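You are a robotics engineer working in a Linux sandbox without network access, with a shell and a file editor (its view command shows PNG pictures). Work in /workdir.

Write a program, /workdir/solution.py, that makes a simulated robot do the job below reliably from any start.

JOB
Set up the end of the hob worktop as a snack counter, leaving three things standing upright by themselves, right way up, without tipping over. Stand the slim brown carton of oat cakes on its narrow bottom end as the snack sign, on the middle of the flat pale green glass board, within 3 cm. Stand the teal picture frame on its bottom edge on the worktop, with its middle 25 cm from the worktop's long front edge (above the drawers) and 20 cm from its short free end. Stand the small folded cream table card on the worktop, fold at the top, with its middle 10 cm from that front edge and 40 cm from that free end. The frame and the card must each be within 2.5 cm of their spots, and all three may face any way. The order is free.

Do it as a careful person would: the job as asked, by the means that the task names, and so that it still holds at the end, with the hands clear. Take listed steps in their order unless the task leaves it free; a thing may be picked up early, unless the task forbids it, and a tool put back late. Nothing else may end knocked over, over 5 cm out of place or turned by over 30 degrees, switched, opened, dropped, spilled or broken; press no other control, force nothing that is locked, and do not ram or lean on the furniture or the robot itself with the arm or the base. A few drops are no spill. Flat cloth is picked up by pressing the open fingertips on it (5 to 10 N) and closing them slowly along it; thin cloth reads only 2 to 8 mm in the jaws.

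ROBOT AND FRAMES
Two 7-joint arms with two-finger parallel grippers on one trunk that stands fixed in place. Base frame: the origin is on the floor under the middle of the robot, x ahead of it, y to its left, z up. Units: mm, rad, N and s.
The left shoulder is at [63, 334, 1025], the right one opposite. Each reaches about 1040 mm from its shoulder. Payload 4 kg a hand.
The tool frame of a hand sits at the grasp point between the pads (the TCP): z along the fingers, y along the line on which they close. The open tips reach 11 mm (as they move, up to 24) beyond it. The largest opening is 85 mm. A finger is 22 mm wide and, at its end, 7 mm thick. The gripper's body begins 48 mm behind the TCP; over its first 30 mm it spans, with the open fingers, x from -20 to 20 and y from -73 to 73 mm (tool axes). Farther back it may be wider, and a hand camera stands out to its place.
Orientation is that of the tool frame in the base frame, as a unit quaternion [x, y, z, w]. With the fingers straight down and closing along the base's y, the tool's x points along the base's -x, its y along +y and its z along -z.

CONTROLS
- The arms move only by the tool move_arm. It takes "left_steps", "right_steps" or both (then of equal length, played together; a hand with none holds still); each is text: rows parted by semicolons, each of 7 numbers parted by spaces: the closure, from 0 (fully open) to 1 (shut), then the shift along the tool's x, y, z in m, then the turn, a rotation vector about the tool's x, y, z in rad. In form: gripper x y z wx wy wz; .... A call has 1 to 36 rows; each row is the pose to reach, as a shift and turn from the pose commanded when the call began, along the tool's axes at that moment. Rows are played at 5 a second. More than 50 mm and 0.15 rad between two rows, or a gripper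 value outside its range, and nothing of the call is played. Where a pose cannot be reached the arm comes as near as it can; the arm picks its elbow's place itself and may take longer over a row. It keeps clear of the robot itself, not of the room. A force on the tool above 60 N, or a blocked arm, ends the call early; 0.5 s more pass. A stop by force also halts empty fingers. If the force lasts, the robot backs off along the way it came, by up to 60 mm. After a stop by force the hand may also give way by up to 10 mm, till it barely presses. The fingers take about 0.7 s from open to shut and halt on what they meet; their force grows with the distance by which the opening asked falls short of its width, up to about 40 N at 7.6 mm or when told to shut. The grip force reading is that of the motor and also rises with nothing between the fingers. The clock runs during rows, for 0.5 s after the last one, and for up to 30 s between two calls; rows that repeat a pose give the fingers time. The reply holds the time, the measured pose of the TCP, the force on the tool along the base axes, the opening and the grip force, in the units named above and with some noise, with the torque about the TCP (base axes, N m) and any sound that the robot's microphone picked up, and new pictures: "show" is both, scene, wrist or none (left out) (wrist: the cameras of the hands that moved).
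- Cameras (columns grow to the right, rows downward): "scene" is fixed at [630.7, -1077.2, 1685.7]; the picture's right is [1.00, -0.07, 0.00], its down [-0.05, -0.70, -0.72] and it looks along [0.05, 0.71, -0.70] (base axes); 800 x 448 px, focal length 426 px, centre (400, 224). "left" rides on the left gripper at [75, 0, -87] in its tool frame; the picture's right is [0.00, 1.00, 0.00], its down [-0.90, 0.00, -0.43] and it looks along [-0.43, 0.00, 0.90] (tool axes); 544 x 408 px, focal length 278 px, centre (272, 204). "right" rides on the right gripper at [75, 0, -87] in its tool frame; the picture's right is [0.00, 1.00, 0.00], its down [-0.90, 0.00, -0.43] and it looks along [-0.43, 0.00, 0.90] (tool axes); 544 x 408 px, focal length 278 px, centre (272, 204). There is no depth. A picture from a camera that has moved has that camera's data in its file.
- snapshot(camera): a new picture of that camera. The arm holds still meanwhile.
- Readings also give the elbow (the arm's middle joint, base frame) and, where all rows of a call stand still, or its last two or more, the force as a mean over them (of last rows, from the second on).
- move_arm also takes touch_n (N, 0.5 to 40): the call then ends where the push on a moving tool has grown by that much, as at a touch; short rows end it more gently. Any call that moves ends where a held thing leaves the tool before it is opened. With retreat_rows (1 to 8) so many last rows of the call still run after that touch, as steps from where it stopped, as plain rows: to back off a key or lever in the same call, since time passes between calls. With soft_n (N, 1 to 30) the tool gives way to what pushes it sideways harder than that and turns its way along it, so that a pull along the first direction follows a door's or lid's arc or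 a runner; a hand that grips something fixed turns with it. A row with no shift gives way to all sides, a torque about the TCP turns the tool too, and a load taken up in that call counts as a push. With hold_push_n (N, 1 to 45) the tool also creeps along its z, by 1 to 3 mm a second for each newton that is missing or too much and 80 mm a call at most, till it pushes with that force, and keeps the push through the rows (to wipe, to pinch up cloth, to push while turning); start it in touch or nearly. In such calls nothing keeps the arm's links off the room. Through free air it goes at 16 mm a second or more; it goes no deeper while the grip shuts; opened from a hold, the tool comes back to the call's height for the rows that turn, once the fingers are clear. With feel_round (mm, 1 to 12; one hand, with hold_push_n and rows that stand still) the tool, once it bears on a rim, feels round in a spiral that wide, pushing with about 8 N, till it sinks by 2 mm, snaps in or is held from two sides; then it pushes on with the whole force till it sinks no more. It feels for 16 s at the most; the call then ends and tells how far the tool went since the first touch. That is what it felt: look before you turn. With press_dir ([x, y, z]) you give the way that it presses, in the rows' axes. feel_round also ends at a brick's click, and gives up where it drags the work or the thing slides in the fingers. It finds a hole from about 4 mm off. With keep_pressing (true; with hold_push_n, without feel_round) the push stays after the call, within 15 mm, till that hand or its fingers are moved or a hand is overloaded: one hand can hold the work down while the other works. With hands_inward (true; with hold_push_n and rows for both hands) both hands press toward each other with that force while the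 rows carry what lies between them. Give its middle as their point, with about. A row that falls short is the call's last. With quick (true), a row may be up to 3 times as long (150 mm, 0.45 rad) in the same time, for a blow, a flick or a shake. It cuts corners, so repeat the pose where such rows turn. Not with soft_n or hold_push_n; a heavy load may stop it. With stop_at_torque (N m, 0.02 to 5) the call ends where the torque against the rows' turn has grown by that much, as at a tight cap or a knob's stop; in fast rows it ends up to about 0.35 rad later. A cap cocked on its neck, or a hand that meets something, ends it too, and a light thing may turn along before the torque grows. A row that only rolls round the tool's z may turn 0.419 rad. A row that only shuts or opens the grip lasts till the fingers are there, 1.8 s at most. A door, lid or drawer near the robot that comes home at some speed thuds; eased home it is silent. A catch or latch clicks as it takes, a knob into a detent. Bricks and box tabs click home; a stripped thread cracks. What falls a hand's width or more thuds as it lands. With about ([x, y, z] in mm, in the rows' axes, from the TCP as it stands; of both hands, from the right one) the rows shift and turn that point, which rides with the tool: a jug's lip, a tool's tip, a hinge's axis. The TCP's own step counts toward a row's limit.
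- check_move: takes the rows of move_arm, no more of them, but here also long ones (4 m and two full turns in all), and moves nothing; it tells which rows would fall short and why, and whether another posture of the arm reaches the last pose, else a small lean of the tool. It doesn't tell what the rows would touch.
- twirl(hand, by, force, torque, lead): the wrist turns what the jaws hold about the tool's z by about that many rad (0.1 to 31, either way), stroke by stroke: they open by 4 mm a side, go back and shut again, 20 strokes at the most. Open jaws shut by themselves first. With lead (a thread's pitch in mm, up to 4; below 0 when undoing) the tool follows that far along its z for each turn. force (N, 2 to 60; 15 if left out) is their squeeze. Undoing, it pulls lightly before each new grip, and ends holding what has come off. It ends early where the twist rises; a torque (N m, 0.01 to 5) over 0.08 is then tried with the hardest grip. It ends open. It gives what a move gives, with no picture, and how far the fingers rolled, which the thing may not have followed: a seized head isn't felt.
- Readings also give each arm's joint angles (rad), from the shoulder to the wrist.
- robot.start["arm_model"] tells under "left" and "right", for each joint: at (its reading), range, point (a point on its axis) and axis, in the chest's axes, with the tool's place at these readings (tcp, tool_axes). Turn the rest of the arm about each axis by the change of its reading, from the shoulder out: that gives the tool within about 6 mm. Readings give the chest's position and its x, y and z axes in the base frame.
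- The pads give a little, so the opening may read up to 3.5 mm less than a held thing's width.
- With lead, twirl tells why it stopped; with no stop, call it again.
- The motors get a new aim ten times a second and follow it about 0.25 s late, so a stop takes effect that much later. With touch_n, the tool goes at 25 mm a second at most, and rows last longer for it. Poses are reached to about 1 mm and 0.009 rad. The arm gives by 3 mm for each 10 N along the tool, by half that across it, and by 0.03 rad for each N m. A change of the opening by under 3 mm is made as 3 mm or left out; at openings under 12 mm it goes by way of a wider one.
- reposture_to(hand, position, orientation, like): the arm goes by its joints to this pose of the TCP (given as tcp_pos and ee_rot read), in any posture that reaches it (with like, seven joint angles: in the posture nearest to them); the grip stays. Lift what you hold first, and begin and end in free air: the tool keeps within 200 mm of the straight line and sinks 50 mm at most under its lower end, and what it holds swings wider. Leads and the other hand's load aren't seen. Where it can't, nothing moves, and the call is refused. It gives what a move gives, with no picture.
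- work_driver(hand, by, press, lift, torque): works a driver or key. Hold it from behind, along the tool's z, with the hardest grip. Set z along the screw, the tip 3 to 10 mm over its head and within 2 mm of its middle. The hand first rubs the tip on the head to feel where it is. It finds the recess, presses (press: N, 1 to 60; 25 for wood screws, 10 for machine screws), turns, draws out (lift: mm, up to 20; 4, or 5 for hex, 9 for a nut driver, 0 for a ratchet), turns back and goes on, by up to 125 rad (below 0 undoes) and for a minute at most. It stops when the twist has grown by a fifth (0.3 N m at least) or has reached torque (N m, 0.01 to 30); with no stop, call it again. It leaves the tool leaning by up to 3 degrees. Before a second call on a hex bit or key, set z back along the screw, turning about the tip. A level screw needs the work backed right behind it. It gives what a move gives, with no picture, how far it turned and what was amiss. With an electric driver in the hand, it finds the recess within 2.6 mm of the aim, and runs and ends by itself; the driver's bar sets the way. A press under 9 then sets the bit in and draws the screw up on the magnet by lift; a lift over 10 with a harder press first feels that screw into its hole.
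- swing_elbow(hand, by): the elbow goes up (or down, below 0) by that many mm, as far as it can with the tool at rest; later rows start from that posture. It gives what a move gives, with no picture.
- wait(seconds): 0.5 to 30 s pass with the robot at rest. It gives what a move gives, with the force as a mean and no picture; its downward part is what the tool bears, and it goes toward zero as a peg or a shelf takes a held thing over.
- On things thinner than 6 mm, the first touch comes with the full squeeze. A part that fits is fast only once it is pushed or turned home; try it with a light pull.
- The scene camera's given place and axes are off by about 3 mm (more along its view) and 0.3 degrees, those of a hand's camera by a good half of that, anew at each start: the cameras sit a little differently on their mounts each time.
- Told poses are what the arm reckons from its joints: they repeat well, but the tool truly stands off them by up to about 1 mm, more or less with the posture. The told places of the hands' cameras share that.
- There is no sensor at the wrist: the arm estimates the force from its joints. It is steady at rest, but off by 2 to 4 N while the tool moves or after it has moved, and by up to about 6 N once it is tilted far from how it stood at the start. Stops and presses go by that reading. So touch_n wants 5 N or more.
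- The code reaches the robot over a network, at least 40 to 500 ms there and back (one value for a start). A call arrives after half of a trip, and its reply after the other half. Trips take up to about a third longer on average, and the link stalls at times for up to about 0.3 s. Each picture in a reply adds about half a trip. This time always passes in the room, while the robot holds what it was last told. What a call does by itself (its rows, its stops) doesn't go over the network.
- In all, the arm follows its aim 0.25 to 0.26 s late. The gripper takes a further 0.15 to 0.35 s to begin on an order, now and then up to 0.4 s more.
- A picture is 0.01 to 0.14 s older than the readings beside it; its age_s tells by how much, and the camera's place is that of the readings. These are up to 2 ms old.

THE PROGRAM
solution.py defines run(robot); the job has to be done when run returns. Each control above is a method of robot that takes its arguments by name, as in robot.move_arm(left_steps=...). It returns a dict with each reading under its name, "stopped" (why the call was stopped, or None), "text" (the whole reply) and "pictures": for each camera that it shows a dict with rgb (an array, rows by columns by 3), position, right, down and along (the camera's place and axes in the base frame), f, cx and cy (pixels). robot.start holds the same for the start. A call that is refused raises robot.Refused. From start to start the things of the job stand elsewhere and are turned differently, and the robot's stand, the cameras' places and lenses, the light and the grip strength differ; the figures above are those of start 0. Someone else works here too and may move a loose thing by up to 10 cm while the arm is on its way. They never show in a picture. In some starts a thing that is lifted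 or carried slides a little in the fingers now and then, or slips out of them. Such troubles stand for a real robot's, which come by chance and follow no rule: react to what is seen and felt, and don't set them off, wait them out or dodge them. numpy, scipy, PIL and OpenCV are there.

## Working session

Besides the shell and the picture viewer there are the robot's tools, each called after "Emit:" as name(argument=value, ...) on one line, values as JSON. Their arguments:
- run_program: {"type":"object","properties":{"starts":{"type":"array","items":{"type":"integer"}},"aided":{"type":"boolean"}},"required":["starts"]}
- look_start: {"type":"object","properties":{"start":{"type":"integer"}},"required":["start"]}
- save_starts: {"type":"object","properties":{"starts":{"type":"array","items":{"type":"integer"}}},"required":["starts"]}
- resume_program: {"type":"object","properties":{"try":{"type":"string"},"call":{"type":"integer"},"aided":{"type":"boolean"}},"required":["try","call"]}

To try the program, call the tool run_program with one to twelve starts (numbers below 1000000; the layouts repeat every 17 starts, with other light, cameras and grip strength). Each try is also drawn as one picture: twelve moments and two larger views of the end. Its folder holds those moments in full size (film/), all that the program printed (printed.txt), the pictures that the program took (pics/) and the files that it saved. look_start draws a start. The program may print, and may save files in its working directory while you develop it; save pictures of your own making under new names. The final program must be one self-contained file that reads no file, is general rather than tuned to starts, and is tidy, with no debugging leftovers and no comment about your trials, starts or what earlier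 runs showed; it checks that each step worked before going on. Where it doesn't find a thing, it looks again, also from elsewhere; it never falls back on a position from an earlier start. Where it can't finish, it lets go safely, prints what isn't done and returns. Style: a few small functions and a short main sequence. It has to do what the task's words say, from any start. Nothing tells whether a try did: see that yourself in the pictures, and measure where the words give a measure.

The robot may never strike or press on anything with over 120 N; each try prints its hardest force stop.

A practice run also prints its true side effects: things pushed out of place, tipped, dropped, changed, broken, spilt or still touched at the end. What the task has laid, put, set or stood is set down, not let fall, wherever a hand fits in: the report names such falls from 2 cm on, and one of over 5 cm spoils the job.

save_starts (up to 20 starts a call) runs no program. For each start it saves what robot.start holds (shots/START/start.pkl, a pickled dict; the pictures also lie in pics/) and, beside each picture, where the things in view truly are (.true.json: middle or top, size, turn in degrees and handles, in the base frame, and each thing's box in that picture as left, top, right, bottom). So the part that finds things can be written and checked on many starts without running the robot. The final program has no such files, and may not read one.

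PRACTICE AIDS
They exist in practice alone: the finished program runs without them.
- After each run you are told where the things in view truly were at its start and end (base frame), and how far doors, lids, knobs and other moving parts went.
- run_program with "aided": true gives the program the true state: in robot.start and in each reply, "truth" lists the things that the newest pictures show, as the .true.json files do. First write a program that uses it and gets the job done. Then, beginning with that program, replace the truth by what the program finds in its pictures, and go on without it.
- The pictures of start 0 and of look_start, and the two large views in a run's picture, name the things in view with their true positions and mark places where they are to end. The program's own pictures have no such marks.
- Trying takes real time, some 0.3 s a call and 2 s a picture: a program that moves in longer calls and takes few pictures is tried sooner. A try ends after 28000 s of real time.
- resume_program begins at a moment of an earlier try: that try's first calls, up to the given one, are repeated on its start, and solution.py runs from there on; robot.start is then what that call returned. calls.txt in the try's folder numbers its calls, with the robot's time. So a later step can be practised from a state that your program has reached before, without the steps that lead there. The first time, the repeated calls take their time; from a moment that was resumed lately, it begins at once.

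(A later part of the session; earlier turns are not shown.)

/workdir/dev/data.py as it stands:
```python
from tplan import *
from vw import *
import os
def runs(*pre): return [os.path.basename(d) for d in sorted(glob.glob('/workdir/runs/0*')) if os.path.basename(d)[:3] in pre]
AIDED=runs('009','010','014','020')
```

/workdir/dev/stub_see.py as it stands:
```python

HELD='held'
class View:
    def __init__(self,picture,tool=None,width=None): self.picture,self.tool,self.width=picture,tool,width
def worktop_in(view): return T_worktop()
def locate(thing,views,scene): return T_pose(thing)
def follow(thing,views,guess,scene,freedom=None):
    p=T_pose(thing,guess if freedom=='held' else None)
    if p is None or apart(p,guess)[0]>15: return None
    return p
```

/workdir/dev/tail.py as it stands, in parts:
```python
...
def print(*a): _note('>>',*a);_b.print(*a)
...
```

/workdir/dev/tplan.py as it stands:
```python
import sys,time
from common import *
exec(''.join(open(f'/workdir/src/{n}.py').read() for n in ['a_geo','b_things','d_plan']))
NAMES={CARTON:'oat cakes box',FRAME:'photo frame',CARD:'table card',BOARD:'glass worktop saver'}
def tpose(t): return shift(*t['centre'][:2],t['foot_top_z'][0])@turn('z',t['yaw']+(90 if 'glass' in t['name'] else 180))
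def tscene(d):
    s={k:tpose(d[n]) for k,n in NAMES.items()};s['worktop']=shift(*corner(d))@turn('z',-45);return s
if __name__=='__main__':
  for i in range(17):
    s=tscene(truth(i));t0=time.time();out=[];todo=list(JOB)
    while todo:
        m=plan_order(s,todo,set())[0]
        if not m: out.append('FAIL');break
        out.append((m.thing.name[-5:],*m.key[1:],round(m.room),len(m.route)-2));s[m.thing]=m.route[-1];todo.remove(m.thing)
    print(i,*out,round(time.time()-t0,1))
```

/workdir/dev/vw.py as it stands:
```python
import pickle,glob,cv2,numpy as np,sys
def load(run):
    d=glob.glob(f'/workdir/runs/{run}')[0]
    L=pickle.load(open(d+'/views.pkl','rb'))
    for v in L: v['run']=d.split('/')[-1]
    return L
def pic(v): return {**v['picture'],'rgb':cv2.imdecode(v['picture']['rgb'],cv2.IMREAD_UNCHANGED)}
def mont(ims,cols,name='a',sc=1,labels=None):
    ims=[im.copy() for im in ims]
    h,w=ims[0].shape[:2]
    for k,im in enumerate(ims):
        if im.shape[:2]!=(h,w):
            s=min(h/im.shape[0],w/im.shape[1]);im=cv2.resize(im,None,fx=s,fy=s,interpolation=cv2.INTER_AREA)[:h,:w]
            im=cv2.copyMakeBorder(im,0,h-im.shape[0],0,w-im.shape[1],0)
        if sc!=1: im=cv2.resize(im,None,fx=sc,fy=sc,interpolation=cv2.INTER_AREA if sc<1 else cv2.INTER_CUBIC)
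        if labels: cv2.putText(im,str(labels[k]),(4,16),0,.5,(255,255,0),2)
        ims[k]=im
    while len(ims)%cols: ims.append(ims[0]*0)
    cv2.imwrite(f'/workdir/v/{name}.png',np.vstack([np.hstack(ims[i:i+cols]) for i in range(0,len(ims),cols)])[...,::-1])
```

View /workdir/v/a.png

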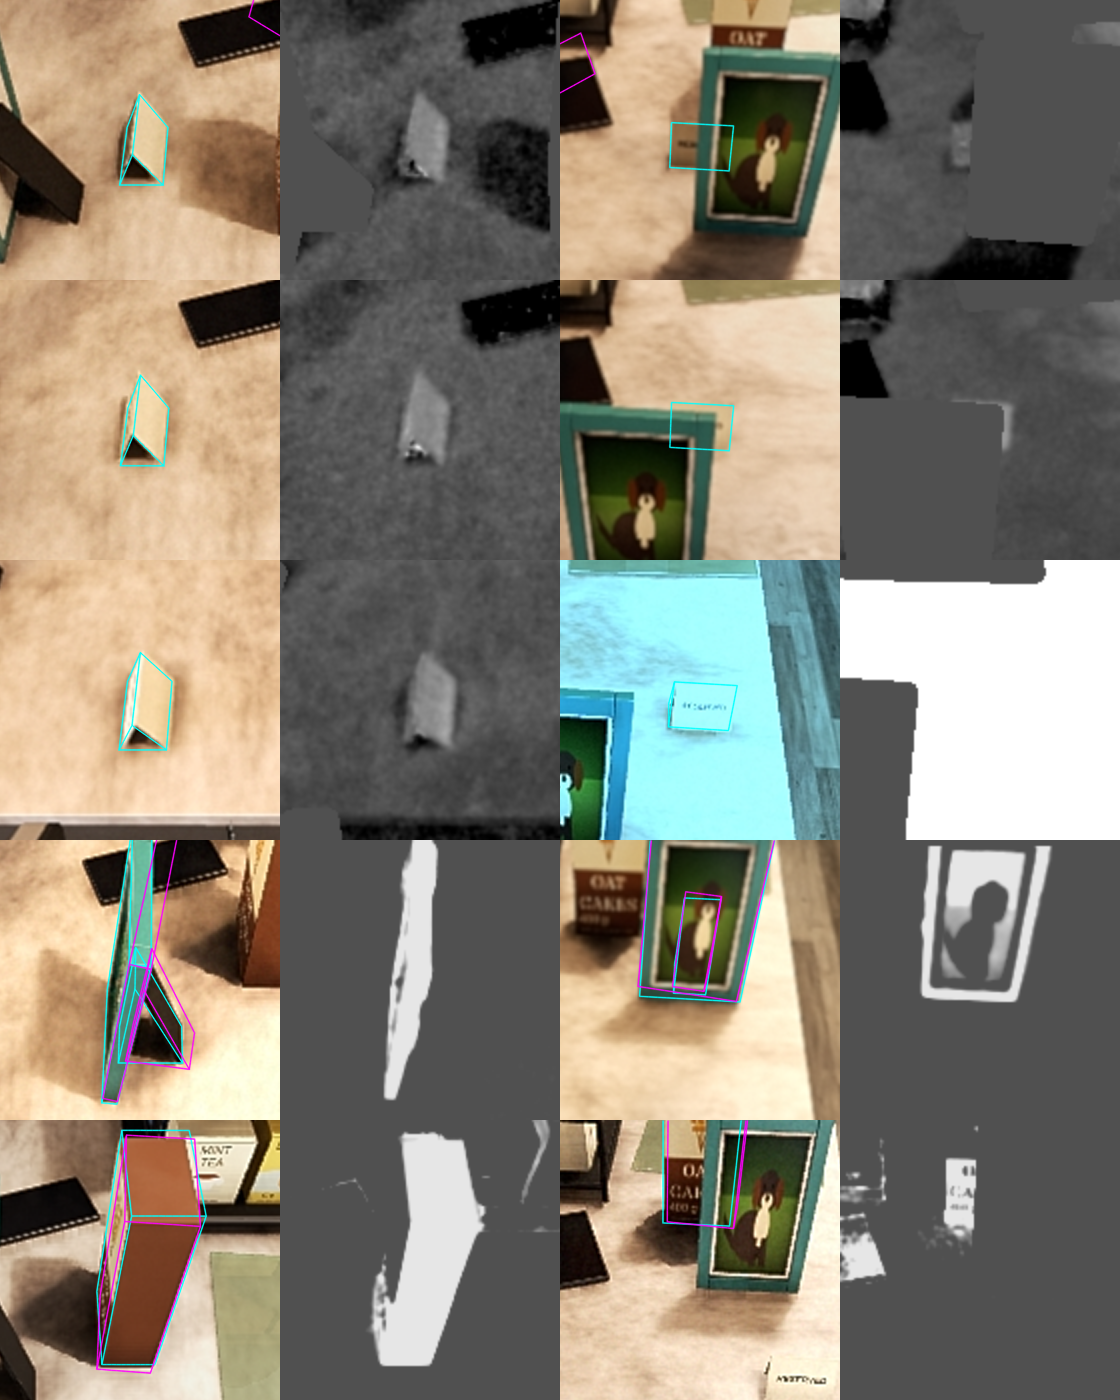

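```bash
cd /workdir/dev; cat > t_glitch.py <<'EOF'
from data import *
R=[];ims=[];lab=[]
for r in AIDED:
    L=load(r)
    for cam in('left','right'):
        S=[v for v in L if v['cam']==cam];X=[]
        for v in S:
            im=pic(v)['rgb'][:230].astype(np.float32);g=im.mean(2);l=np.log(im[g>=np.median(g)]+8)
            X.append([np.median(l[:,0]-l[:,1]),np.median(l[:,1]-l[:,2]),np.median(g),np.log(cv2.Laplacian(cv2.GaussianBlur(g,(0,0),.8),cv2.CV_32F).std()),(im.min(2)>250).mean()])
        X=np.array(X);m=np.median(X,0);R.append(X)
        for v,x in zip(S,X):
            if abs(x[0]-m[0])>.13 or abs(x[1]-m[1])>.15 or not 85<x[2]<235 or x[4]>.3:
                print(r,cam,v['call'],v['phase'],x.round(2),m.round(2));ims.append(pic(v)['rgb']);lab.append((r[-2:],v['call']))
R=np.vstack(R);print(len(R));print(np.percentile(R,[0,.5,5,50,95,99.5,100],axis=0).round(2))
mont(ims[:20],5,sc=.5,labels=lab)
EOF
python3 t_glitch.py | tail -40
```

```text
010_start22 right 39 ['carry', 'oat cakes box'] [2.10e-01 3.70e-01 1.18e+02 2.59e+00 1.00e-02] [1.3000e-01 2.1000e-01 1.8133e+02 1.9800e+00 0.0000e+00]
010_start22 right 41 ['carry', 'oat cakes box'] [  0.22   0.39 102.33   2.56   0.  ] [1.3000e-01 2.1000e-01 1.8133e+02 1.9800e+00 0.0000e+00]
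010_start22 right 43 ['carry', 'oat cakes box'] [  0.19   0.38 111.33   2.64   0.  ] [1.3000e-01 2.1000e-01 1.8133e+02 1.9800e+00 0.0000e+00]
010_start22 right 45 ['carry', 'oat cakes box'] [1.7000e-01 3.7000e-01 1.1533e+02 2.6900e+00 2.0000e-02] [1.3000e-01 2.1000e-01 1.8133e+02 1.9800e+00 0.0000e+00]
010_start22 right 47 ['carry', 'oat cakes box'] [  0.18   0.36 108.     2.67   0.  ] [1.3000e-01 2.1000e-01 1.8133e+02 1.9800e+00 0.0000e+00]
010_start23 right 49 ['carry', 'oat cakes box'] [ 0.21  0.36 89.    2.58  0.  ] [  0.18   0.2  121.33   1.82   0.  ]
010_start26 right 41 ['carry', 'oat cakes box'] [  0.15   0.29 119.67   2.62   0.  ] [1.4000e-01 1.3000e-01 1.6617e+02 1.7100e+00 0.0000e+00]
010_start26 right 43 ['carry', 'oat cakes box'] [  0.15   0.3  112.33   2.58   0.  ] [1.4000e-01 1.3000e-01 1.6617e+02 1.7100e+00 0.0000e+00]
010_start26 right 45 ['carry', 'oat cakes box'] [  0.15   0.3  112.33   2.61   0.  ] [1.4000e-01 1.3000e-01 1.6617e+02 1.7100e+00 0.0000e+00]
010_start26 right 47 ['carry', 'oat cakes box'] [ 0.17  0.3  96.33  2.57  0.  ] [1.4000e-01 1.3000e-01 1.6617e+02 1.7100e+00 0.0000e+00]
010_start26 right 49 ['carry', 'oat cakes box'] [ 0.18  0.3  84.    2.56  0.  ] [1.4000e-01 1.3000e-01 1.6617e+02 1.7100e+00 0.0000e+00]
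010_start27 right 107 ['carry_out', 'table card'] [3.0000e-02 1.6000e-01 2.0933e+02 1.5300e+00 7.0000e-02] [1.6000e-01 2.2000e-01 1.6667e+02 1.9200e+00 0.0000e+00]
014_start291 right 46 ['carry', 'oat cakes box'] [  0.22   0.34 115.33   2.79   0.  ] [1.6000e-01 1.9000e-01 1.7433e+02 2.0200e+00 0.0000e+00]
014_start291 right 48 ['carry', 'oat cakes box'] [  0.22   0.35 113.33   2.81   0.  ] [1.6000e-01 1.9000e-01 1.7433e+02 2.0200e+00 0.0000e+00]
014_start291 right 50 ['carry', 'oat cakes box'] [  0.22   0.35 111.33   2.84   0.  ] [1.6000e-01 1.9000e-01 1.7433e+02 2.0200e+00 0.0000e+00]
014_start291 right 52 ['carry', 'oat cakes box'] [  0.23   0.39 116.33   2.88   0.  ] [1.6000e-01 1.9000e-01 1.7433e+02 2.0200e+00 0.0000e+00]
020_start34 right 65 ['carry', 'oat cakes box'] [ 0.14  0.19 80.67  2.37  0.  ] [  0.14   0.17 125.83   2.1    0.  ]
020_start34 right 69 ['carry', 'oat cakes box'] [ 0.14  0.19 83.33  2.46  0.  ] [  0.14   0.17 125.83   2.1    0.  ]
020_start34 right 153 ['carry', 'table card'] [ 0.16  0.15 85.    2.01  0.  ] [  0.14   0.17 125.83   2.1    0.  ]
020_start43 right 13 ['carry_out', 'oat cakes box'] [6.0000e-02 5.0000e-02 1.3833e+02 2.5000e+00 0.0000e+00] [1.5000e-01 2.1000e-01 1.5933e+02 1.5800e+00 0.0000e+00]
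020_start43 right 47 ['carry', 'oat cakes box'] [ 0.18  0.37 91.67  2.38  0.  ] [1.5000e-01 2.1000e-01 1.5933e+02 1.5800e+00 0.0000e+00]
020_start43 right 49 ['carry', 'oat cakes box'] [ 0.2   0.37 78.67  2.37  0.  ] [1.5000e-01 2.1000e-01 1.5933e+02 1.5800e+00 0.0000e+00]
1503
[[-4.5000e-01 -8.0000e-02  7.8670e+01  4.7000e-01  0.0000e+00]
 [ 3.0000e-02  8.0000e-02  8.7350e+01  5.8000e-01  0.0000e+00]
 [ 8.0000e-02  1.2000e-01  1.0437e+02  9.4000e-01  0.0000e+00]
 [ 1.4000e-01  1.9000e-01  1.5767e+02  1.9600e+00  0.0000e+00]
 [ 1.9000e-01  2.6000e-01  2.0100e+02  2.7100e+00  1.0000e-02]
 [ 2.4000e-01  3.6000e-01  2.2000e+02  2.8800e+00  5.0000e-02]
 [ 2.5000e-01  3.9000e-01  2.2933e+02  2.9200e+00  7.0000e-02]]
```

View /workdir/v/a.png

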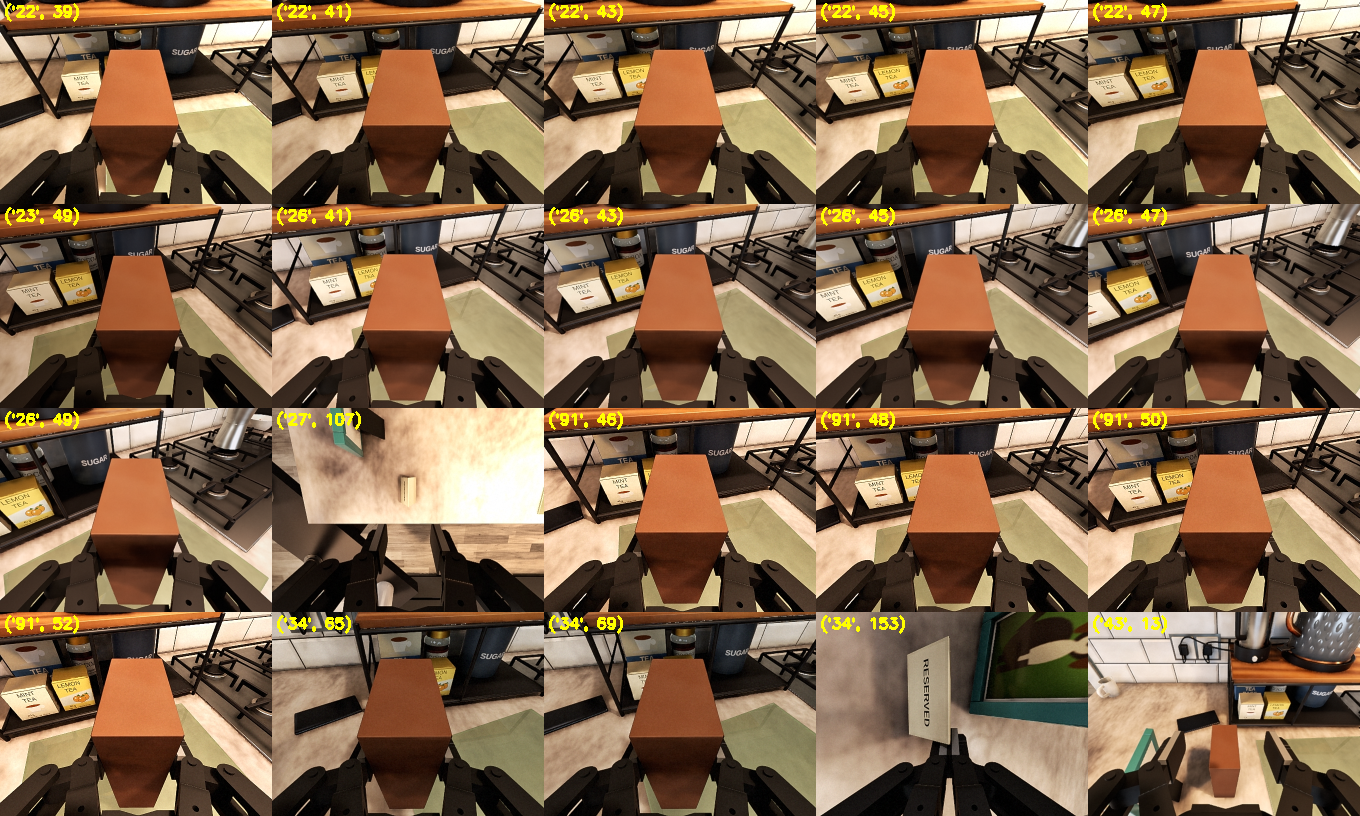

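```bash
cd /workdir && cat dev/build.sh && wc -l src/* dev/* && cat src/a_geo.py src/b_things.py
```

```text
cd /workdir
case $1 in
 aided) cat src/a_geo.py src/b_things.py dev/stub_see.py src/d_plan.py src/e_act.py dev/tail.py > solution.py;;
 dev) cat src/[a-e]_*.py dev/tail.py > solution.py;;
 final) cat src/[a-e]_*.py > solution.py;;
esac
python3 -c "import solution"
     91 src/a_geo.py
     61 src/b_things.py
    229 src/c_see.py
    138 src/d_plan.py
    239 src/e_act.py
      0 dev/__pycache__
      7 dev/build.sh
     37 dev/cardexp.py
      0 dev/cnt0
      0 dev/cnt1
      0 dev/cnt2
      0 dev/cnt3
      0 dev/cnt4
      0 dev/cnt5
     34 dev/common.py
      3 dev/crop.py
      2 dev/cx.sh
      5 dev/data.py
     19 dev/e2.py
     48 dev/exp.py
     22 dev/kin.py
     45 dev/mlib.py
     10 dev/mont.py
      1 dev/p.json
     21 dev/see.py
     14 dev/slides.py
     10 dev/stub_see.py
     39 dev/t_col.py
     23 dev/t_col2.py
     38 dev/t_geo.py
     15 dev/t_glitch.py
     20 dev/t_loc.py
     17 dev/t_reach.py
     11 dev/t_show.py
     66 dev/tail.py
     15 dev/tplan.py
     19 dev/vw.py
   1299 totalwc: dev/__pycache__: Is a directory
wc: dev/cnt0: Is a directory
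wc: dev/cnt1: Is a directory
wc: dev/cnt2: Is a directory
wc: dev/cnt3: Is a directory
wc: dev/cnt4: Is a directory
wc: dev/cnt5: Is a directory
```

```bash
cd /workdir && cat src/c_see.py
```

```text
# ---------------------------------------------------------------- seeing

# tint: a picture of how much each pixel looks like the thing, from its (light, red, yellow)
# faces: those of its main part that have this tint;  margin: mm to either side of an edge that still tell
Look = namedtuple("Look", "tint faces margin")
LOOKS = {
    FRAME: Look(lambda light, red, yellow: np.clip(np.minimum(-red / 0.2, yellow / 0.3), 0, 1), range(6), 6),
    CARTON: Look(lambda light, red, yellow: np.clip((red - 0.3) / 0.17, 0, 1), (2, 4, 5), 8),
    CARD: Look(lambda light, red, yellow: np.minimum(yellow, 0.3) / 0.08, (1, 2), 5),
    BOARD: Look(lambda light, red, yellow: np.minimum(yellow, 0.4) / 0.15, (2,), 20),
    WORKTOP: Look(lambda light, red, yellow: light / 0.6, (2,), 14),
}
# How far a pose may be off: mm along and rad about the thing's x, y and z.
STANDING = np.array([12, 12, 0.3, 0.001, 0.001, 0.15])
HELD = np.array([8, 1.5, 8, 0.006, 0.08, 0.01])
EDGE_COLOURS = np.float32([[0.33, 0.33, 0.33], [1.2, -1.2, 0], [-1.8, 3.2, -1.4]]).T


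class View:
    """A picture with its camera's place, and the part of it that the camera's own fingers leave free."""

    def __init__(self, picture, tool=None, width=None):
        self.eye = np.array(picture["position"], np.float32)
        self.axes = np.array([picture[key] for key in ("right", "down", "along")], np.float32)
        self.focal, self.centre = picture["f"], np.float32([picture["cx"], picture["cy"]]) - 0.5
        rgb = cv2.GaussianBlur(picture["rgb"].astype(np.float32), (0, 0), 0.8)
        self.colours = rgb @ EDGE_COLOURS
        r, g, b = np.log(rgb + 8).transpose(2, 0, 1)
        self.shades = g, r - g, g - b - 1.3 * (r - g)
        self.free = np.pad(np.ones(np.subtract(g.shape, 6), np.uint8), 3)
        for solid in finger_solids(width) if tool is not None else ():
            self.cover(self.free, apply(tool, solid))

    def project(self, points):
        local = (points - self.eye) @ self.axes.T
        return self.centre + self.focal * local[..., :2] / np.maximum(local[..., 2:], 1)

    def cover(self, mask, corners):
        if np.all((corners - self.eye) @ self.axes[2] > 5):
            hull = cv2.convexHull(self.project(corners).round().astype(np.int32))
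            cv2.fillConvexPoly(mask, hull, 0)
            cv2.polylines(mask, [hull], True, 0, 6)

    def free_for(self, thing, scene):
        """The pixels that show neither the fingers nor another of the known things."""
        mask = self.free.copy()
        for other in JOB + (BOARD,) * (thing is CARD):
            for part in other.parts if other is not thing and other in scene else ():
                self.cover(mask, apply(scene[other], part.corners))
        return mask


def finger_solids(width):
    """Corners of convex solids round the pads, their links and the palm, in the tool frame."""
    pad, tip = width / 2, 24 - 13 * (width / 85) ** 3
    outlines = [(11.5, [(pad, tip), (pad + 8, tip), (pad + 18, tip - 25), (pad + 18, tip - 45), (pad, tip - 38)]),
                (19, [(pad + 2, tip - 36), (pad + 25, tip - 36), (64 + pad / 3, -50), (pad / 2 + 2, -55)]),
                (23, [(0, -48), (45, -48), (45, -60), (0, -60)])]
    return [np.array([(x, side * y, z) for x in (-half, half) for y, z in outline])
            for half, outline in outlines for side in (-1, 1)]


def at(image, pixels):
    """The image's values at pixels; those outside take the value at its border."""
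    rows = pixels.reshape(len(pixels), -1, 2).astype(np.float32)
    values = cv2.remap(image, rows, None, cv2.INTER_LINEAR, borderMode=cv2.BORDER_REPLICATE)
    return values.reshape(pixels.shape[:-1] + image.shape[2:])


def facing(prism, poses, eye):
    """For each pose and face, whether the eye sees the face from outside."""
    local = np.einsum("...ji,...j->...i", poses[..., :3, :3], eye - poses[..., :3, 3])
    return local @ prism.normals.T > prism.offsets


@functools.cache
def probes(thing, margin):
    """Pairs of points just inside and outside the tinted faces' edges, with the faces that meet there."""
    prism, found = thing.parts[0], []
    for a, b, *faces in prism.edges:
        for face, other in itertools.permutations(faces):
            if face in LOOKS[thing].faces and (thing is not WORKTOP or other in (3, 4)):
                out = prism.normals[other] - prism.normals[face] * (prism.normals[face] @ prism.normals[other])
                out *= margin / norm(out)
                found += [(p - out, p + out, face, other)
                          for p in dots(*prism.corners[[a, b]], 4 * LOOKS[thing].margin)]
    return [np.array(column) for column in zip(*found)]


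def outline_match(thing, poses, view, scene, margin):
    """For each pose, how much of the thing's outline is in view, and how much of it parts its tint from the rest."""
    inside, outside, face, other = probes(thing, margin)
    tint = LOOKS[thing].tint(*view.shades)
    tint[view.free_for(thing, scene) == 0] = np.nan
    shown, matched = [], []
    for some in np.array_split(np.float32(poses), len(poses) // 4000 + 1):
        seen = facing(thing.parts[0], some, view.eye)
        step = np.subtract(*(at(tint, view.project(apply(some, np.float32(p)))) for p in (inside, outside)))
        valid = seen[:, face] & (~seen[:, other] | (thing in (BOARD, WORKTOP))) & ~np.isnan(step)
        shown.append(valid.sum(1))
        matched.append(np.where(valid, np.clip(step, -0.3, 1), 0).sum(1))
    return np.concatenate(shown), np.concatenate(matched)


def outline_score(thing, poses, views, scene, margin):
    matches = [outline_match(thing, poses, view, scene, margin) for view in views]
    return sum(matched - 0.3 * shown for shown, matched in matches)


def nudged(pose, steps):
    """The pose after each step (mm along, rad about its own axes)."""
    moves = np.tile(np.eye(4), (len(steps), 1, 1))
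    moves[:, :3, :3], moves[:, :3, 3] = Rotation.from_rotvec(steps[:, 3:]).as_matrix(), steps[:, :3]
    return pose @ moves


def fit_outline(thing, pose, views, scene, freedom):
    """Search round a pose, ever more finely, in the three ways in which it is freest."""
    radius = norm(thing.parts[0].corners, axis=1).max() / 2
    ways = np.flatnonzero(freedom > (5, 5, 5, 0.05, 0.05, 0.05))
    steps = np.zeros((7 ** 3, 6))
    steps[:, ways] = list(itertools.product(range(-3, 4), repeat=3))
    for margin in LOOKS[thing].margin * np.array([1, 0.5, 0.25]):
        poses = nudged(pose, steps * margin * 0.6 / (1, 1, 1, radius, radius, radius))
        score = outline_score(thing, poses, views, scene, margin)
        pose = poses[np.argmax(score - 0.004 * abs(score.max()) * norm(steps, axis=1) ** 2)]
    return pose


def edge_marks(thing, pose, view, free):
    """Short pieces of the thing's edges that the view shows: five points each, in the thing's frame."""
    prism, pieces = thing.parts[0], [np.empty((0, 5, 3))]
    seen = facing(prism, pose, view.eye)
    for a, b, *faces in prism.edges:
        if any(seen[face] and face in LOOKS[thing].faces for face in faces) or seen[faces].any() and thing is CARTON:
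            if thing is WORKTOP and not {3, 4} & set(faces):
                continue
            line = dots(*prism.corners[[a, b]], 0.25)
            pixels = view.project(apply(pose, line))
            run = np.r_[0, np.cumsum(np.minimum(norm(np.diff(pixels, axis=0), axis=1), 3))]
            points = line[np.searchsorted(run, np.arange(2, run[-1] - 2, 2.5))]
            pieces.append(points[:len(points) // 5 * 5].reshape(-1, 5, 3))
    pieces = np.vstack(pieces)
    return pieces[at(free, view.project(apply(pose, pieces))).all(1)] if len(pieces) else pieces


def edge_offsets(view, pose, pieces, reach):
    """For each piece its normal in the picture, the pixels along it to the likeliest edge, and its strength."""
    pixels = view.project(apply(pose, pieces))
    normal = (pixels[:, -1] - pixels[:, 0])[:, ::-1] * (1, -1)
    normal /= norm(normal, axis=1, keepdims=True) + 1e-9
    across = np.arange(-2 * reach - 1, 2 * reach + 1.1, 0.25)
    profile = at(view.colours, pixels[:, :, None] + normal[:, None, None] * across[:, None]).mean(1)
    slope, across = norm(profile[:, 8:] - profile[:, :-8], axis=2) / 2, across[4:-4]
    peak = (slope >= np.roll(slope, 1, 1)) & (slope >= np.roll(slope, -1, 1))
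    peak[:, [0, -1]] = False
    strength = peak * slope ** 2 / (slope ** 2 + 30)
    best = np.argmax(strength * slope ** 0.25 * np.exp(-0.5 * (across / reach) ** 2), axis=1)
    return normal, across[best], strength[np.arange(len(best)), best]


def fit_edges(thing, guess, views, scene, freedom):
    """Draw the pose onto the edges in the views; also tells for each view how many pieces show, and fit."""
    marks = [(view, edge_marks(thing, guess, view, view.free_for(thing, scene))) for view in views]
    marks = [(view, pieces) for view, pieces in marks if len(pieces) >= 4]
    pose, total = guess, np.zeros(6)
    for reach in (5, 4, 3, 2, 2, 1.5, 1.5) if marks else ():
        rows = []
        for view, pieces in marks:
            normal, offset, strength = edge_offsets(view, pose, pieces, reach)
            moved = view.project(apply(nudged(pose, np.diag(freedom) / 100), pieces[:, 2]))
            slope = ((moved - view.project(apply(pose, pieces[:, 2]))) * normal).sum(2).T * 100
            rows.append(np.column_stack([slope, offset, strength]))
        slope, offset, strength = np.split(np.vstack(rows), [6, 7], axis=1)
        step = np.zeros((6, 1))
        for _ in range(4):
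            weighted = (slope * strength / (1 + ((offset - slope @ step) / (0.6 * reach)) ** 2) ** 2).T
            step = np.linalg.solve(weighted @ slope + np.eye(6), weighted @ offset - total[:, None])
        total += step[:, 0]
        pose = nudged(guess, total[None] * freedom)[0]
    found = [edge_offsets(view, pose, pieces, 1.5) for view, pieces in marks]
    return pose, [(len(offset), strength[abs(offset) < 2].sum()) for _, offset, strength in found]


def follow(thing, views, guess, scene, freedom=STANDING):
    """The thing's pose near a guess, or None if the views don't show it there."""
    pose, edges = fit_edges(thing, fit_outline(thing, guess, views, scene, freedom), views, scene, freedom)
    tints = [outline_match(thing, pose[None], view, scene, LOOKS[thing].margin / 2) for view in views]
    follow.last = (pose, edges, [(int(a[0]), float(b[0])) for a, b in tints])
    return pose


def best_of(thing, poses, views, scene):
    """The pose, near one of many, at which the views show the thing; None if they don't."""
    score = outline_score(thing, poses, views, scene, LOOKS[thing].margin)
    return follow(thing, views, poses[np.argmax(score)], scene)


def spread(thing, places, degrees):
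    """Upright poses at all these places, turned in all ways within a range, as densely as the search needs."""
    step = 60 * LOOKS[thing].margin / np.abs(thing.parts[0].corners[:, :2]).max()
    poses = np.tile([turn("z", angle) for angle in np.arange(*degrees, step)], (len(places), 1, 1, 1))
    poses[..., :3, 3] = places[:, None]
    return poses.reshape(-1, 4, 4)


def lattice(thing, xs, ys, z):
    step = 1.4 * LOOKS[thing].margin
    return np.array([(x, y, z) for x in np.arange(*xs, step) for y in np.arange(*ys, step)])


def worktop_in(views):
    return best_of(WORKTOP, spread(WORKTOP, lattice(WORKTOP, (80, 420), (-150, 280), TOP), (-70, -20)), views, {})


def locate(thing, views, scene):
    """Search the whole worktop for a thing that stands on it or on the board."""
    places = apply(scene["worktop"], lattice(thing, (10, 1050), (10, 480), 0))
    places = places[RACK.distance(scene["worktop"] @ RACK_PLACE, places + (0, 0, 50)) > 0]
    likeness = 0
    for view in views:
        tint, free = LOOKS[thing].tint(*view.shades), view.free_for(thing, scene).astype(np.float32)
        around = cv2.blur(tint * free, (61, 61)) / (cv2.blur(free, (61, 61)) + 1e-3)
        stands_out = cv2.blur(np.clip(tint - around, -0.3, 1) * free, (5, 5))
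        likeness += at(stands_out, view.project(places + (0, 0, thing.height - 12)))
    places = places[np.argsort(-likeness)[:600]]
    return best_of(thing, spread(thing, places, (0, 360 if thing is FRAME else 180)), views, scene)
```

```bash
cd /workdir && cat src/d_plan.py
```

```text
# ---------------------------------------------------------------- planning

SHOULDER = {"right": np.array([60, -330, 1025]), "left": np.array([60, 330, 1025])}
WRIST = 309                      # from the TCP back to the wrist
STAND_OFF = 85                   # from a hold to where the fingers are clear above the thing
HOVER = TOP + 285                # the TCP's height in passing over the things
LIFT = 18                        # the height of a thing's foot while it is carried
ROOMY, TIGHT = 15, 3             # clearance that is plenty, and the least that will do

Move = namedtuple("Move", "thing hand hold route room key")


@functools.cache
def hand_shape(opening):
    """Balls (centres in the tool frame, radii) that cover a hand with its camera."""
    pad = opening / 2
    finger = [(19, pad + 4, 4), (11, pad + 4, 4), (3, pad + 5, 5), (-6, pad + 6, 6), (-15, pad + 8, 8),
              (-25, pad + 15, 11), (-38, (pad + 75) / 2, 11), (-52, 58 + pad / 10, 11), (-70, 62, 11)]
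    balls = [(x, side * y, z, r) for z, y, r in finger for x in (-7, 0, 7) for side in (-1, 1)]
    balls += [(0, y, -69, 21) for y in (-35, 0, 35)] + [(0, 0, -z, 47) for z in range(115, 330, 25)]
    balls += [(75, 0, -97, 32), (-45, 0, -115, 28), (55, -25, -170, 30), (55, 25, -170, 30)]
    balls = np.array(balls, float)
    return balls[:, :3], balls[:, 3]


def room(scene, thing, poses, points, radii=0):
    """For each pose, the clearance between the points that it carries and all that stands about."""
    placed = apply(np.array(poses), points)
    others = [(t, scene[t]) for t in JOB if t is not thing and t in scene]
    others.append((RACK, scene["worktop"] @ RACK_PLACE))
    return np.min([(t.distance(pose, placed) - radii).min(-1) for t, pose in others], axis=0)


def within_reach(hand, tools):
    """A rough test: the wrist within the arm's span and the camera's side not toward the shoulder."""
    tools = np.array(tools)
    out = tools[:, :3, 3] - SHOULDER[hand]
    wrists = tools[:, :3, 3] - WRIST * tools[:, :3, 2]
    span = norm(wrists - SHOULDER[hand], axis=1)
    ahead = np.cross((0, 0, 1), tools[:, :3, 1])
    return np.all((span > 300) & (span < 705) & (norm(wrists[:, :2], axis=1) > 220)
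                  & ((ahead * out).sum(1) > -0.25 * norm(out, axis=1)))


def way_in(thing, tool):
    """The poses above, before and at a hold; the last leg slants down in the plane between the pads."""
    upward = tool[2, :3] * (1, 0, 1)
    out = thing.slant * upward / norm(upward) - (0, 0, 1)
    before = tool @ shift(*STAND_OFF * out / norm(out))
    return [shift(z=HOVER - before[2, 3]) @ before, before, tool]


def room_to_enter(scene, thing, hand, tool):
    """Clearance of the open hand on its way in to a hold or out of it."""
    above, before, _ = way_in(thing, tool)
    if not within_reach(hand, [above, before, tool]):
        return -np.inf
    tools = between(above, before, 25, 5) + between(before, tool, 10, 5)
    return room(scene, thing, tools, *hand_shape(thing.opening)).min()


def best_route(scene, thing, hand, hold, end):
    """The clearance and the corner poses of a low way to the end pose, round whatever stands between."""
    start = scene[thing]
    a, b = shift(z=LIFT) @ start, shift(z=LIFT + start[2, 3] - end[2, 3]) @ end
    centres, radii = hand_shape(thing.opening)
    points = np.vstack([thing.shell, apply(hold, centres)])
    radii = np.r_[np.zeros(len(thing.shell)), radii]
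    grid = apply(scene["worktop"], np.array([(x, y, a[2, 3] - TOP) for x in range(80, 760, 45)
                                             for y in range(75, 320, 40)]))
    detour = norm(grid - a[:3, 3], axis=1) + norm(grid - b[:3, 3], axis=1) - norm((a - b)[:3, 3])
    routes = [[a, b]] + [[a, rigid(rotvec(facing), grid[k]), b]
                         for k in np.argsort(detour) if detour[k] < 320 for facing in (a, b)]
    best = (-np.inf, None)
    for route in routes:
        if within_reach(hand, [pose @ hold for pose in route]):
            poses = np.array([a] + [p for leg in itertools.pairwise(route) for p in between(*leg, 15, 6)])
            clear = room(scene, thing, poses, points, radii)
            # Where it stood close to something, all that counts is that it gets away from there.
            near_start = np.maximum(0, 1 - norm(poses[:, :3, 3] - a[:3, 3], axis=1) / 40)
            clear = (clear + near_start * max(0, ROOMY - max(clear[0], TIGHT))).min()
            if clear > best[0] + 1:
                best = (clear, route + [end])
            if clear >= ROOMY:
                break
    return best


def plan_move(scene, thing, target, barred, turns=(0, -20, 20, -35, 35, -60, 60, -90, 90)):
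    """The roomiest way to bring a thing to a point, turned as little as need be; None if there is none."""
    best, needed = None, TIGHT
    for hand, (k, hold) in itertools.product(SHOULDER, enumerate(thing.holds)):
        pick = min(ROOMY, room_to_enter(scene, thing, hand, scene[thing] @ hold))
        for degrees in turns:
            key = (thing, hand, k, degrees)
            if pick < needed or key in barred:
                continue
            end = rigid(rotvec(scene[thing]), target) @ turn("z", degrees)
            place = min(room_to_enter(scene, thing, hand, end @ hold), room(scene, thing, [end], thing.shell)[0])
            if place >= needed:
                carry, route = best_route(scene, thing, hand, hold, end)
                if carry >= needed:
                    best = Move(thing, hand, hold, route, min(pick, place, carry), key)
                    needed = best.room + 3
    return best


def plan_order(scene, todo, barred):
    """The first move of the roomiest order, and the least clearance in all of that order."""
    best = (None, -np.inf if todo else ROOMY)
    for thing in todo:
        move = plan_move(scene, thing, goal_of(thing, scene), barred)
        if move:
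            _, later = plan_order({**scene, thing: move.route[-1]}, [t for t in todo if t is not thing], barred)
            clear = min(move.room, max(later, 0))
            if clear > best[1] + 1:
                best = (move, clear)
            if clear > ROOMY - 3:
                break
    return best


def plan_aside(scene, todo, barred):
    """A move to a free place, or a turn on the spot, after which one of the things can go to its goal."""
    grid = apply(scene["worktop"], np.array([(x, y, 0) for x in range(90, 620, 100) for y in (90, 190, 290)]))
    for thing in [t for t in (CARD, FRAME, CARTON) if t in scene]:
        alone = {key: pose for key, pose in scene.items() if key is not thing}
        helped = [t for t in todo if t is thing or plan_move(alone, t, goal_of(t, scene), barred)]
        here = scene[thing][:3, 3]
        for target in sorted([here, *grid], key=lambda p: norm(p - here)) if helped else ():
            for degrees in (0, -45, 45, -90, 90):
                after = {**scene, thing: rigid(rotvec(scene[thing]), target) @ turn("z", degrees)}
                move = plan_move(scene, thing, target, barred, [degrees])
                if move and any(plan_move(after, t, goal_of(t, scene), barred) for t in helped):
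                    return move
    return None
```

```bash
cd /workdir && cat src/e_act.py
```

```text
# ---------------------------------------------------------------- the arms

POSTURE = [-0.2, 0.6, -0.8, 1.5, 0.3, 0.8, 0.0]      # elbow up and out, far from the joints' ends
LOOKOUTS = {                                         # on the worktop: (x, y, z, heading, tilt), joint angles
    "right": ((500, -120, 320, 90, 52), [-1.4, 0.6, -1.5, 1.6, 0.0, 1.1, 0.6]),
    "left": ((-130, 200, 340, 5, 55), [0.7, -0.6, 0.5, 1.9, 0.0, 1.2, 0.5]),
}


class Arm:
    """One arm, moved to poses in the base frame."""

    def __init__(self, robot, name):
        self.robot, self.name = robot, name
        self.opening = 85.0
        self.read(robot.start)

    def read(self, reply):
        get = lambda key: reply[f"{self.name}_{key}"]
        self.pose = rigid(Rotation.from_quat(get("ee_rot")).as_rotvec(), get("tcp_pos"))
        self.width, self.grip = get("grip_width"), get("gripper_force")
        self.stopped = reply["stopped"]

    def steps(self, poses):
        relative = [inv(self.pose) @ pose for pose in poses]
        rows = [[1 - self.opening / 85, *step[:3, 3] / 1000, *rotvec(step)] for step in relative]
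        return {f"{self.name}_steps": "; ".join(" ".join(f"{x:.5f}" for x in row) for row in rows)}

    def play(self, poses, **options):
        self.read(self.robot.move_arm(**self.steps(poses), **options))

    def go(self, target, speed=150, **options):
        """Go straight to a pose at about so many mm a second, unless something stops the arm."""
        poses = between(self.pose, target, speed / 5, speed / 25)
        for first in range(0, len(poses), 35):
            self.play(poses[first:first + 35], **options)
            if self.stopped:
                break

    def reach(self, target, speed=150, **options):
        self.go(target, speed, **options)
        if self.stopped or apart(self.pose, target)[0] > 8:
            raise Trouble(f"the {self.name} hand did not get through: {self.stopped or 'out of reach'}")

    def swing(self, target, like=POSTURE):
        """Go by the joints, high above the things."""
        self.read(self.robot.reposture_to(hand=self.name, position=target[:3, 3].tolist(), like=like,
                                          orientation=Rotation.from_matrix(target[:3, :3]).as_quat().tolist()))

    def can_follow(self, poses):
        return "fall short" not in self.robot.check_move(**self.steps(poses))["text"]

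    def fingers(self, opening):
        """Set the opening; a springy thing may halt the fingers on their way, so the order is repeated."""
        self.opening = float(np.clip(opening, 0, 85))
        for _ in range(4):
            self.play([self.pose])
            if not self.stopped:
                break

    def rise(self):
        if self.pose[2, 3] < HOVER - 5:
            self.go(shift(z=HOVER - self.pose[2, 3]) @ self.pose)

    def look(self):
        return View(self.robot.snapshot(camera=self.name)["pictures"][self.name], self.pose, self.width)

    def look_out(self, worktop, aside=0):
        """Go to this arm's lookout, or so far to one side of it, and take a picture."""
        (x, y, z, heading, tilt), like = LOOKOUTS[self.name]
        pose = worktop @ shift(x, y, z) @ turn("z", heading) @ shift(y=aside) @ turn("y", -tilt) @ FINGERS_DOWN
        if apart(self.pose, pose)[0] > 5:
            self.rise()
            self.swing(pose, like)
        if self.opening < 85:
            self.fingers(85)
        return self.look()


# ---------------------------------------------------------------- handling

def approach(arm, move, scene):
    """Bring the open fingers round the thing in short steps, looking each time whether it is still there."""
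    thing = move.thing
    for left in (1, 0.75, 0.5, 0.25, 0):
        _, before, tool = way_in(thing, scene[thing] @ move.hold)
        target = shift(*(before - tool)[:3, 3] * left) @ tool
        arm.reach(target, **({} if left == 1 else {"speed": 50, "touch_n": 9}))
        seen = follow(thing, [arm.look()], scene[thing], scene)
        if seen is None or apart(seen, scene[thing])[0] > 10:
            raise Trouble(f"the {thing.name} is no longer where it was")
        if left > 0.3:
            scene[thing] = seen


def grip(arm, thing):
    """Close the fingers until they squeeze firmly enough, but no more than the thing bears."""
    opening, least, most = thing.squeeze
    for tries_left in (3, 2, 1, 0):
        arm.fingers(opening)
        if least <= arm.grip <= most or not tries_left:
            break
        opening += np.clip((arm.grip - (least + most) / 2) / 3, -1.2, 1.5)
        arm.fingers(arm.width + 5)
    if arm.grip < least / 2:
        raise Trouble(f"the fingers did not get hold of the {thing.name}")


def carry(arm, move, scene):
    """Lift the thing a little and take it along its route, watching whether it slides in the fingers.

    Returns the tool's pose in the thing's frame, and whether the route's end was reached.
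    """
    thing = move.thing
    first = hold = inv(scene[thing]) @ arm.pose
    seen = follow(thing, [arm.look()], scene[thing], {}, HELD)
    if seen is None:
        return hold, False
    bias = inv(seen) @ scene[thing]      # of the camera: it takes what is seen to what is there
    start = shift(z=LIFT) @ scene[thing]
    corners = [start, *move.route[1:-1]]
    for pose in [start] + [p for leg in itertools.pairwise(corners) for p in between(*leg, 28, 8)]:
        for _ in range(4):
            arm.go(pose @ hold, speed=50)
            seen = follow(thing, [arm.look()], arm.pose @ inv(bias @ hold), {}, HELD)
            if seen is None or arm.grip < 1:
                return hold, False
            now = inv(seen @ bias) @ arm.pose
            if apart(now, hold)[0] > 2 or apart(now, hold)[1] > 1.5:
                hold = now
            if apart(hold, first)[0] > 9 or apart(hold, first)[1] > 8:
                return hold, False
            if not arm.stopped:
                break
        else:
            return hold, False
    return hold, True


def set_down(arm, thing, target):
    """Lower the held thing until it stands; the card is too light to be felt, so it goes by height alone."""
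    if thing is CARD:
        arm.go(shift(z=0.3) @ target, speed=25, touch_n=6)
        return
    arm.go(shift(z=-4) @ target, speed=15, touch_n=5)
    if arm.stopped and arm.pose[2, 3] > target[2, 3] + 2:
        arm.go(shift(z=max(-6, target[2, 3] - 2 - arm.pose[2, 3])) @ arm.pose, speed=10, touch_n=5)


def withdraw(arm, thing):
    """Let go, and leave the way the hand came in."""
    if arm.opening < thing.opening:
        arm.fingers(thing.opening)
    if arm.pose[2, 3] < TOP + thing.height + 40:
        arm.go(way_in(thing, arm.pose)[1], speed=80)
    arm.rise()


def carry_out(arm, move, scene, barred):
    thing = move.thing
    way = way_in(thing, scene[thing] @ move.hold)
    arm.swing(way[0])
    if not arm.can_follow(way[1:] + [pose @ move.hold for pose in move.route] + way_in(thing, move.route[-1] @ move.hold)[::-1]):
        barred.add(move.key)
        raise Trouble(f"the arm cannot follow that way with the {thing.name}")
    try:
        arm.fingers(thing.opening)
        if follow(thing, [arm.look()], scene[thing], scene) is None:
            raise Trouble(f"the {thing.name} is no longer where it was")
        approach(arm, move, scene)
        grip(arm, thing)
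        hold, arrived = carry(arm, move, scene)
        here = arm.pose @ inv(hold)
        scene[thing] = move.route[-1] if arrived else standing(here, scene)
        if arm.grip >= 1:
            set_down(arm, thing, scene[thing] @ hold)
        if not arrived:
            raise Trouble(f"the {thing.name} slid in the fingers")
    finally:
        withdraw(arm, thing)


def standing(pose, scene):
    """The upright pose under a pose: on the board if its middle is over that, else on the worktop."""
    x, y = pose[:2, 3]
    over_board = BOARD.distance(scene[BOARD], np.array([[x, y, TOP + 1]]))[0] < 0
    return shift(x, y, TOP + BOARD.height * over_board) @ rigid((0, 0, np.arctan2(pose[1, 0], pose[0, 0])))


# ---------------------------------------------------------------- the job

def find_worktop(arm):
    """Look down on the worktop's corner, from several places if need be."""
    for x, y in ((380, 80), (400, 180), (340, 0), (470, 100)):
        arm.rise()
        arm.go(shift(x, y, HOVER) @ turn("y", 180))
        worktop = worktop_in(arm.look())
        if worktop is not None:
            return worktop
    raise Trouble("the worktop's corner was not found")


def survey(robot, arms, scene):
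    """Find the things afresh; look from other places for any that is not seen."""
    missing = [BOARD, *JOB]
    for aside in (0, 130, -130):
        views = [arm.look_out(scene["worktop"], aside) for arm in arms.values()]
        views.append(View(robot.snapshot(camera="scene")["pictures"]["scene"]))
        for thing in (FRAME, CARTON, BOARD, CARD):
            if thing in missing:
                pose = locate(thing, views, scene)
                scene.pop(thing, None)
                if pose is not None:
                    scene[thing] = pose
                    missing.remove(thing)
        if not missing:
            break


def unfinished(scene):
    return [t for t in JOB if t not in scene or t is CARTON and BOARD not in scene or miss(t, scene) > 10]


def run(robot):
    arms = {name: Arm(robot, name) for name in SHOULDER}
    scene, barred = {"worktop": find_worktop(arms["left"])}, set()
    for _ in range(14):
        survey(robot, arms, scene)
        todo = [t for t in unfinished(scene) if t in scene]
        move = todo and (plan_order(scene, todo, barred)[0] or plan_aside(scene, todo, barred))
        if not move:
            break
        try:
            carry_out(arms[move.hand], move, scene, barred)
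        except Trouble as trouble:
            print(trouble)
    print("not done:", [t.name for t in unfinished(scene)])
```

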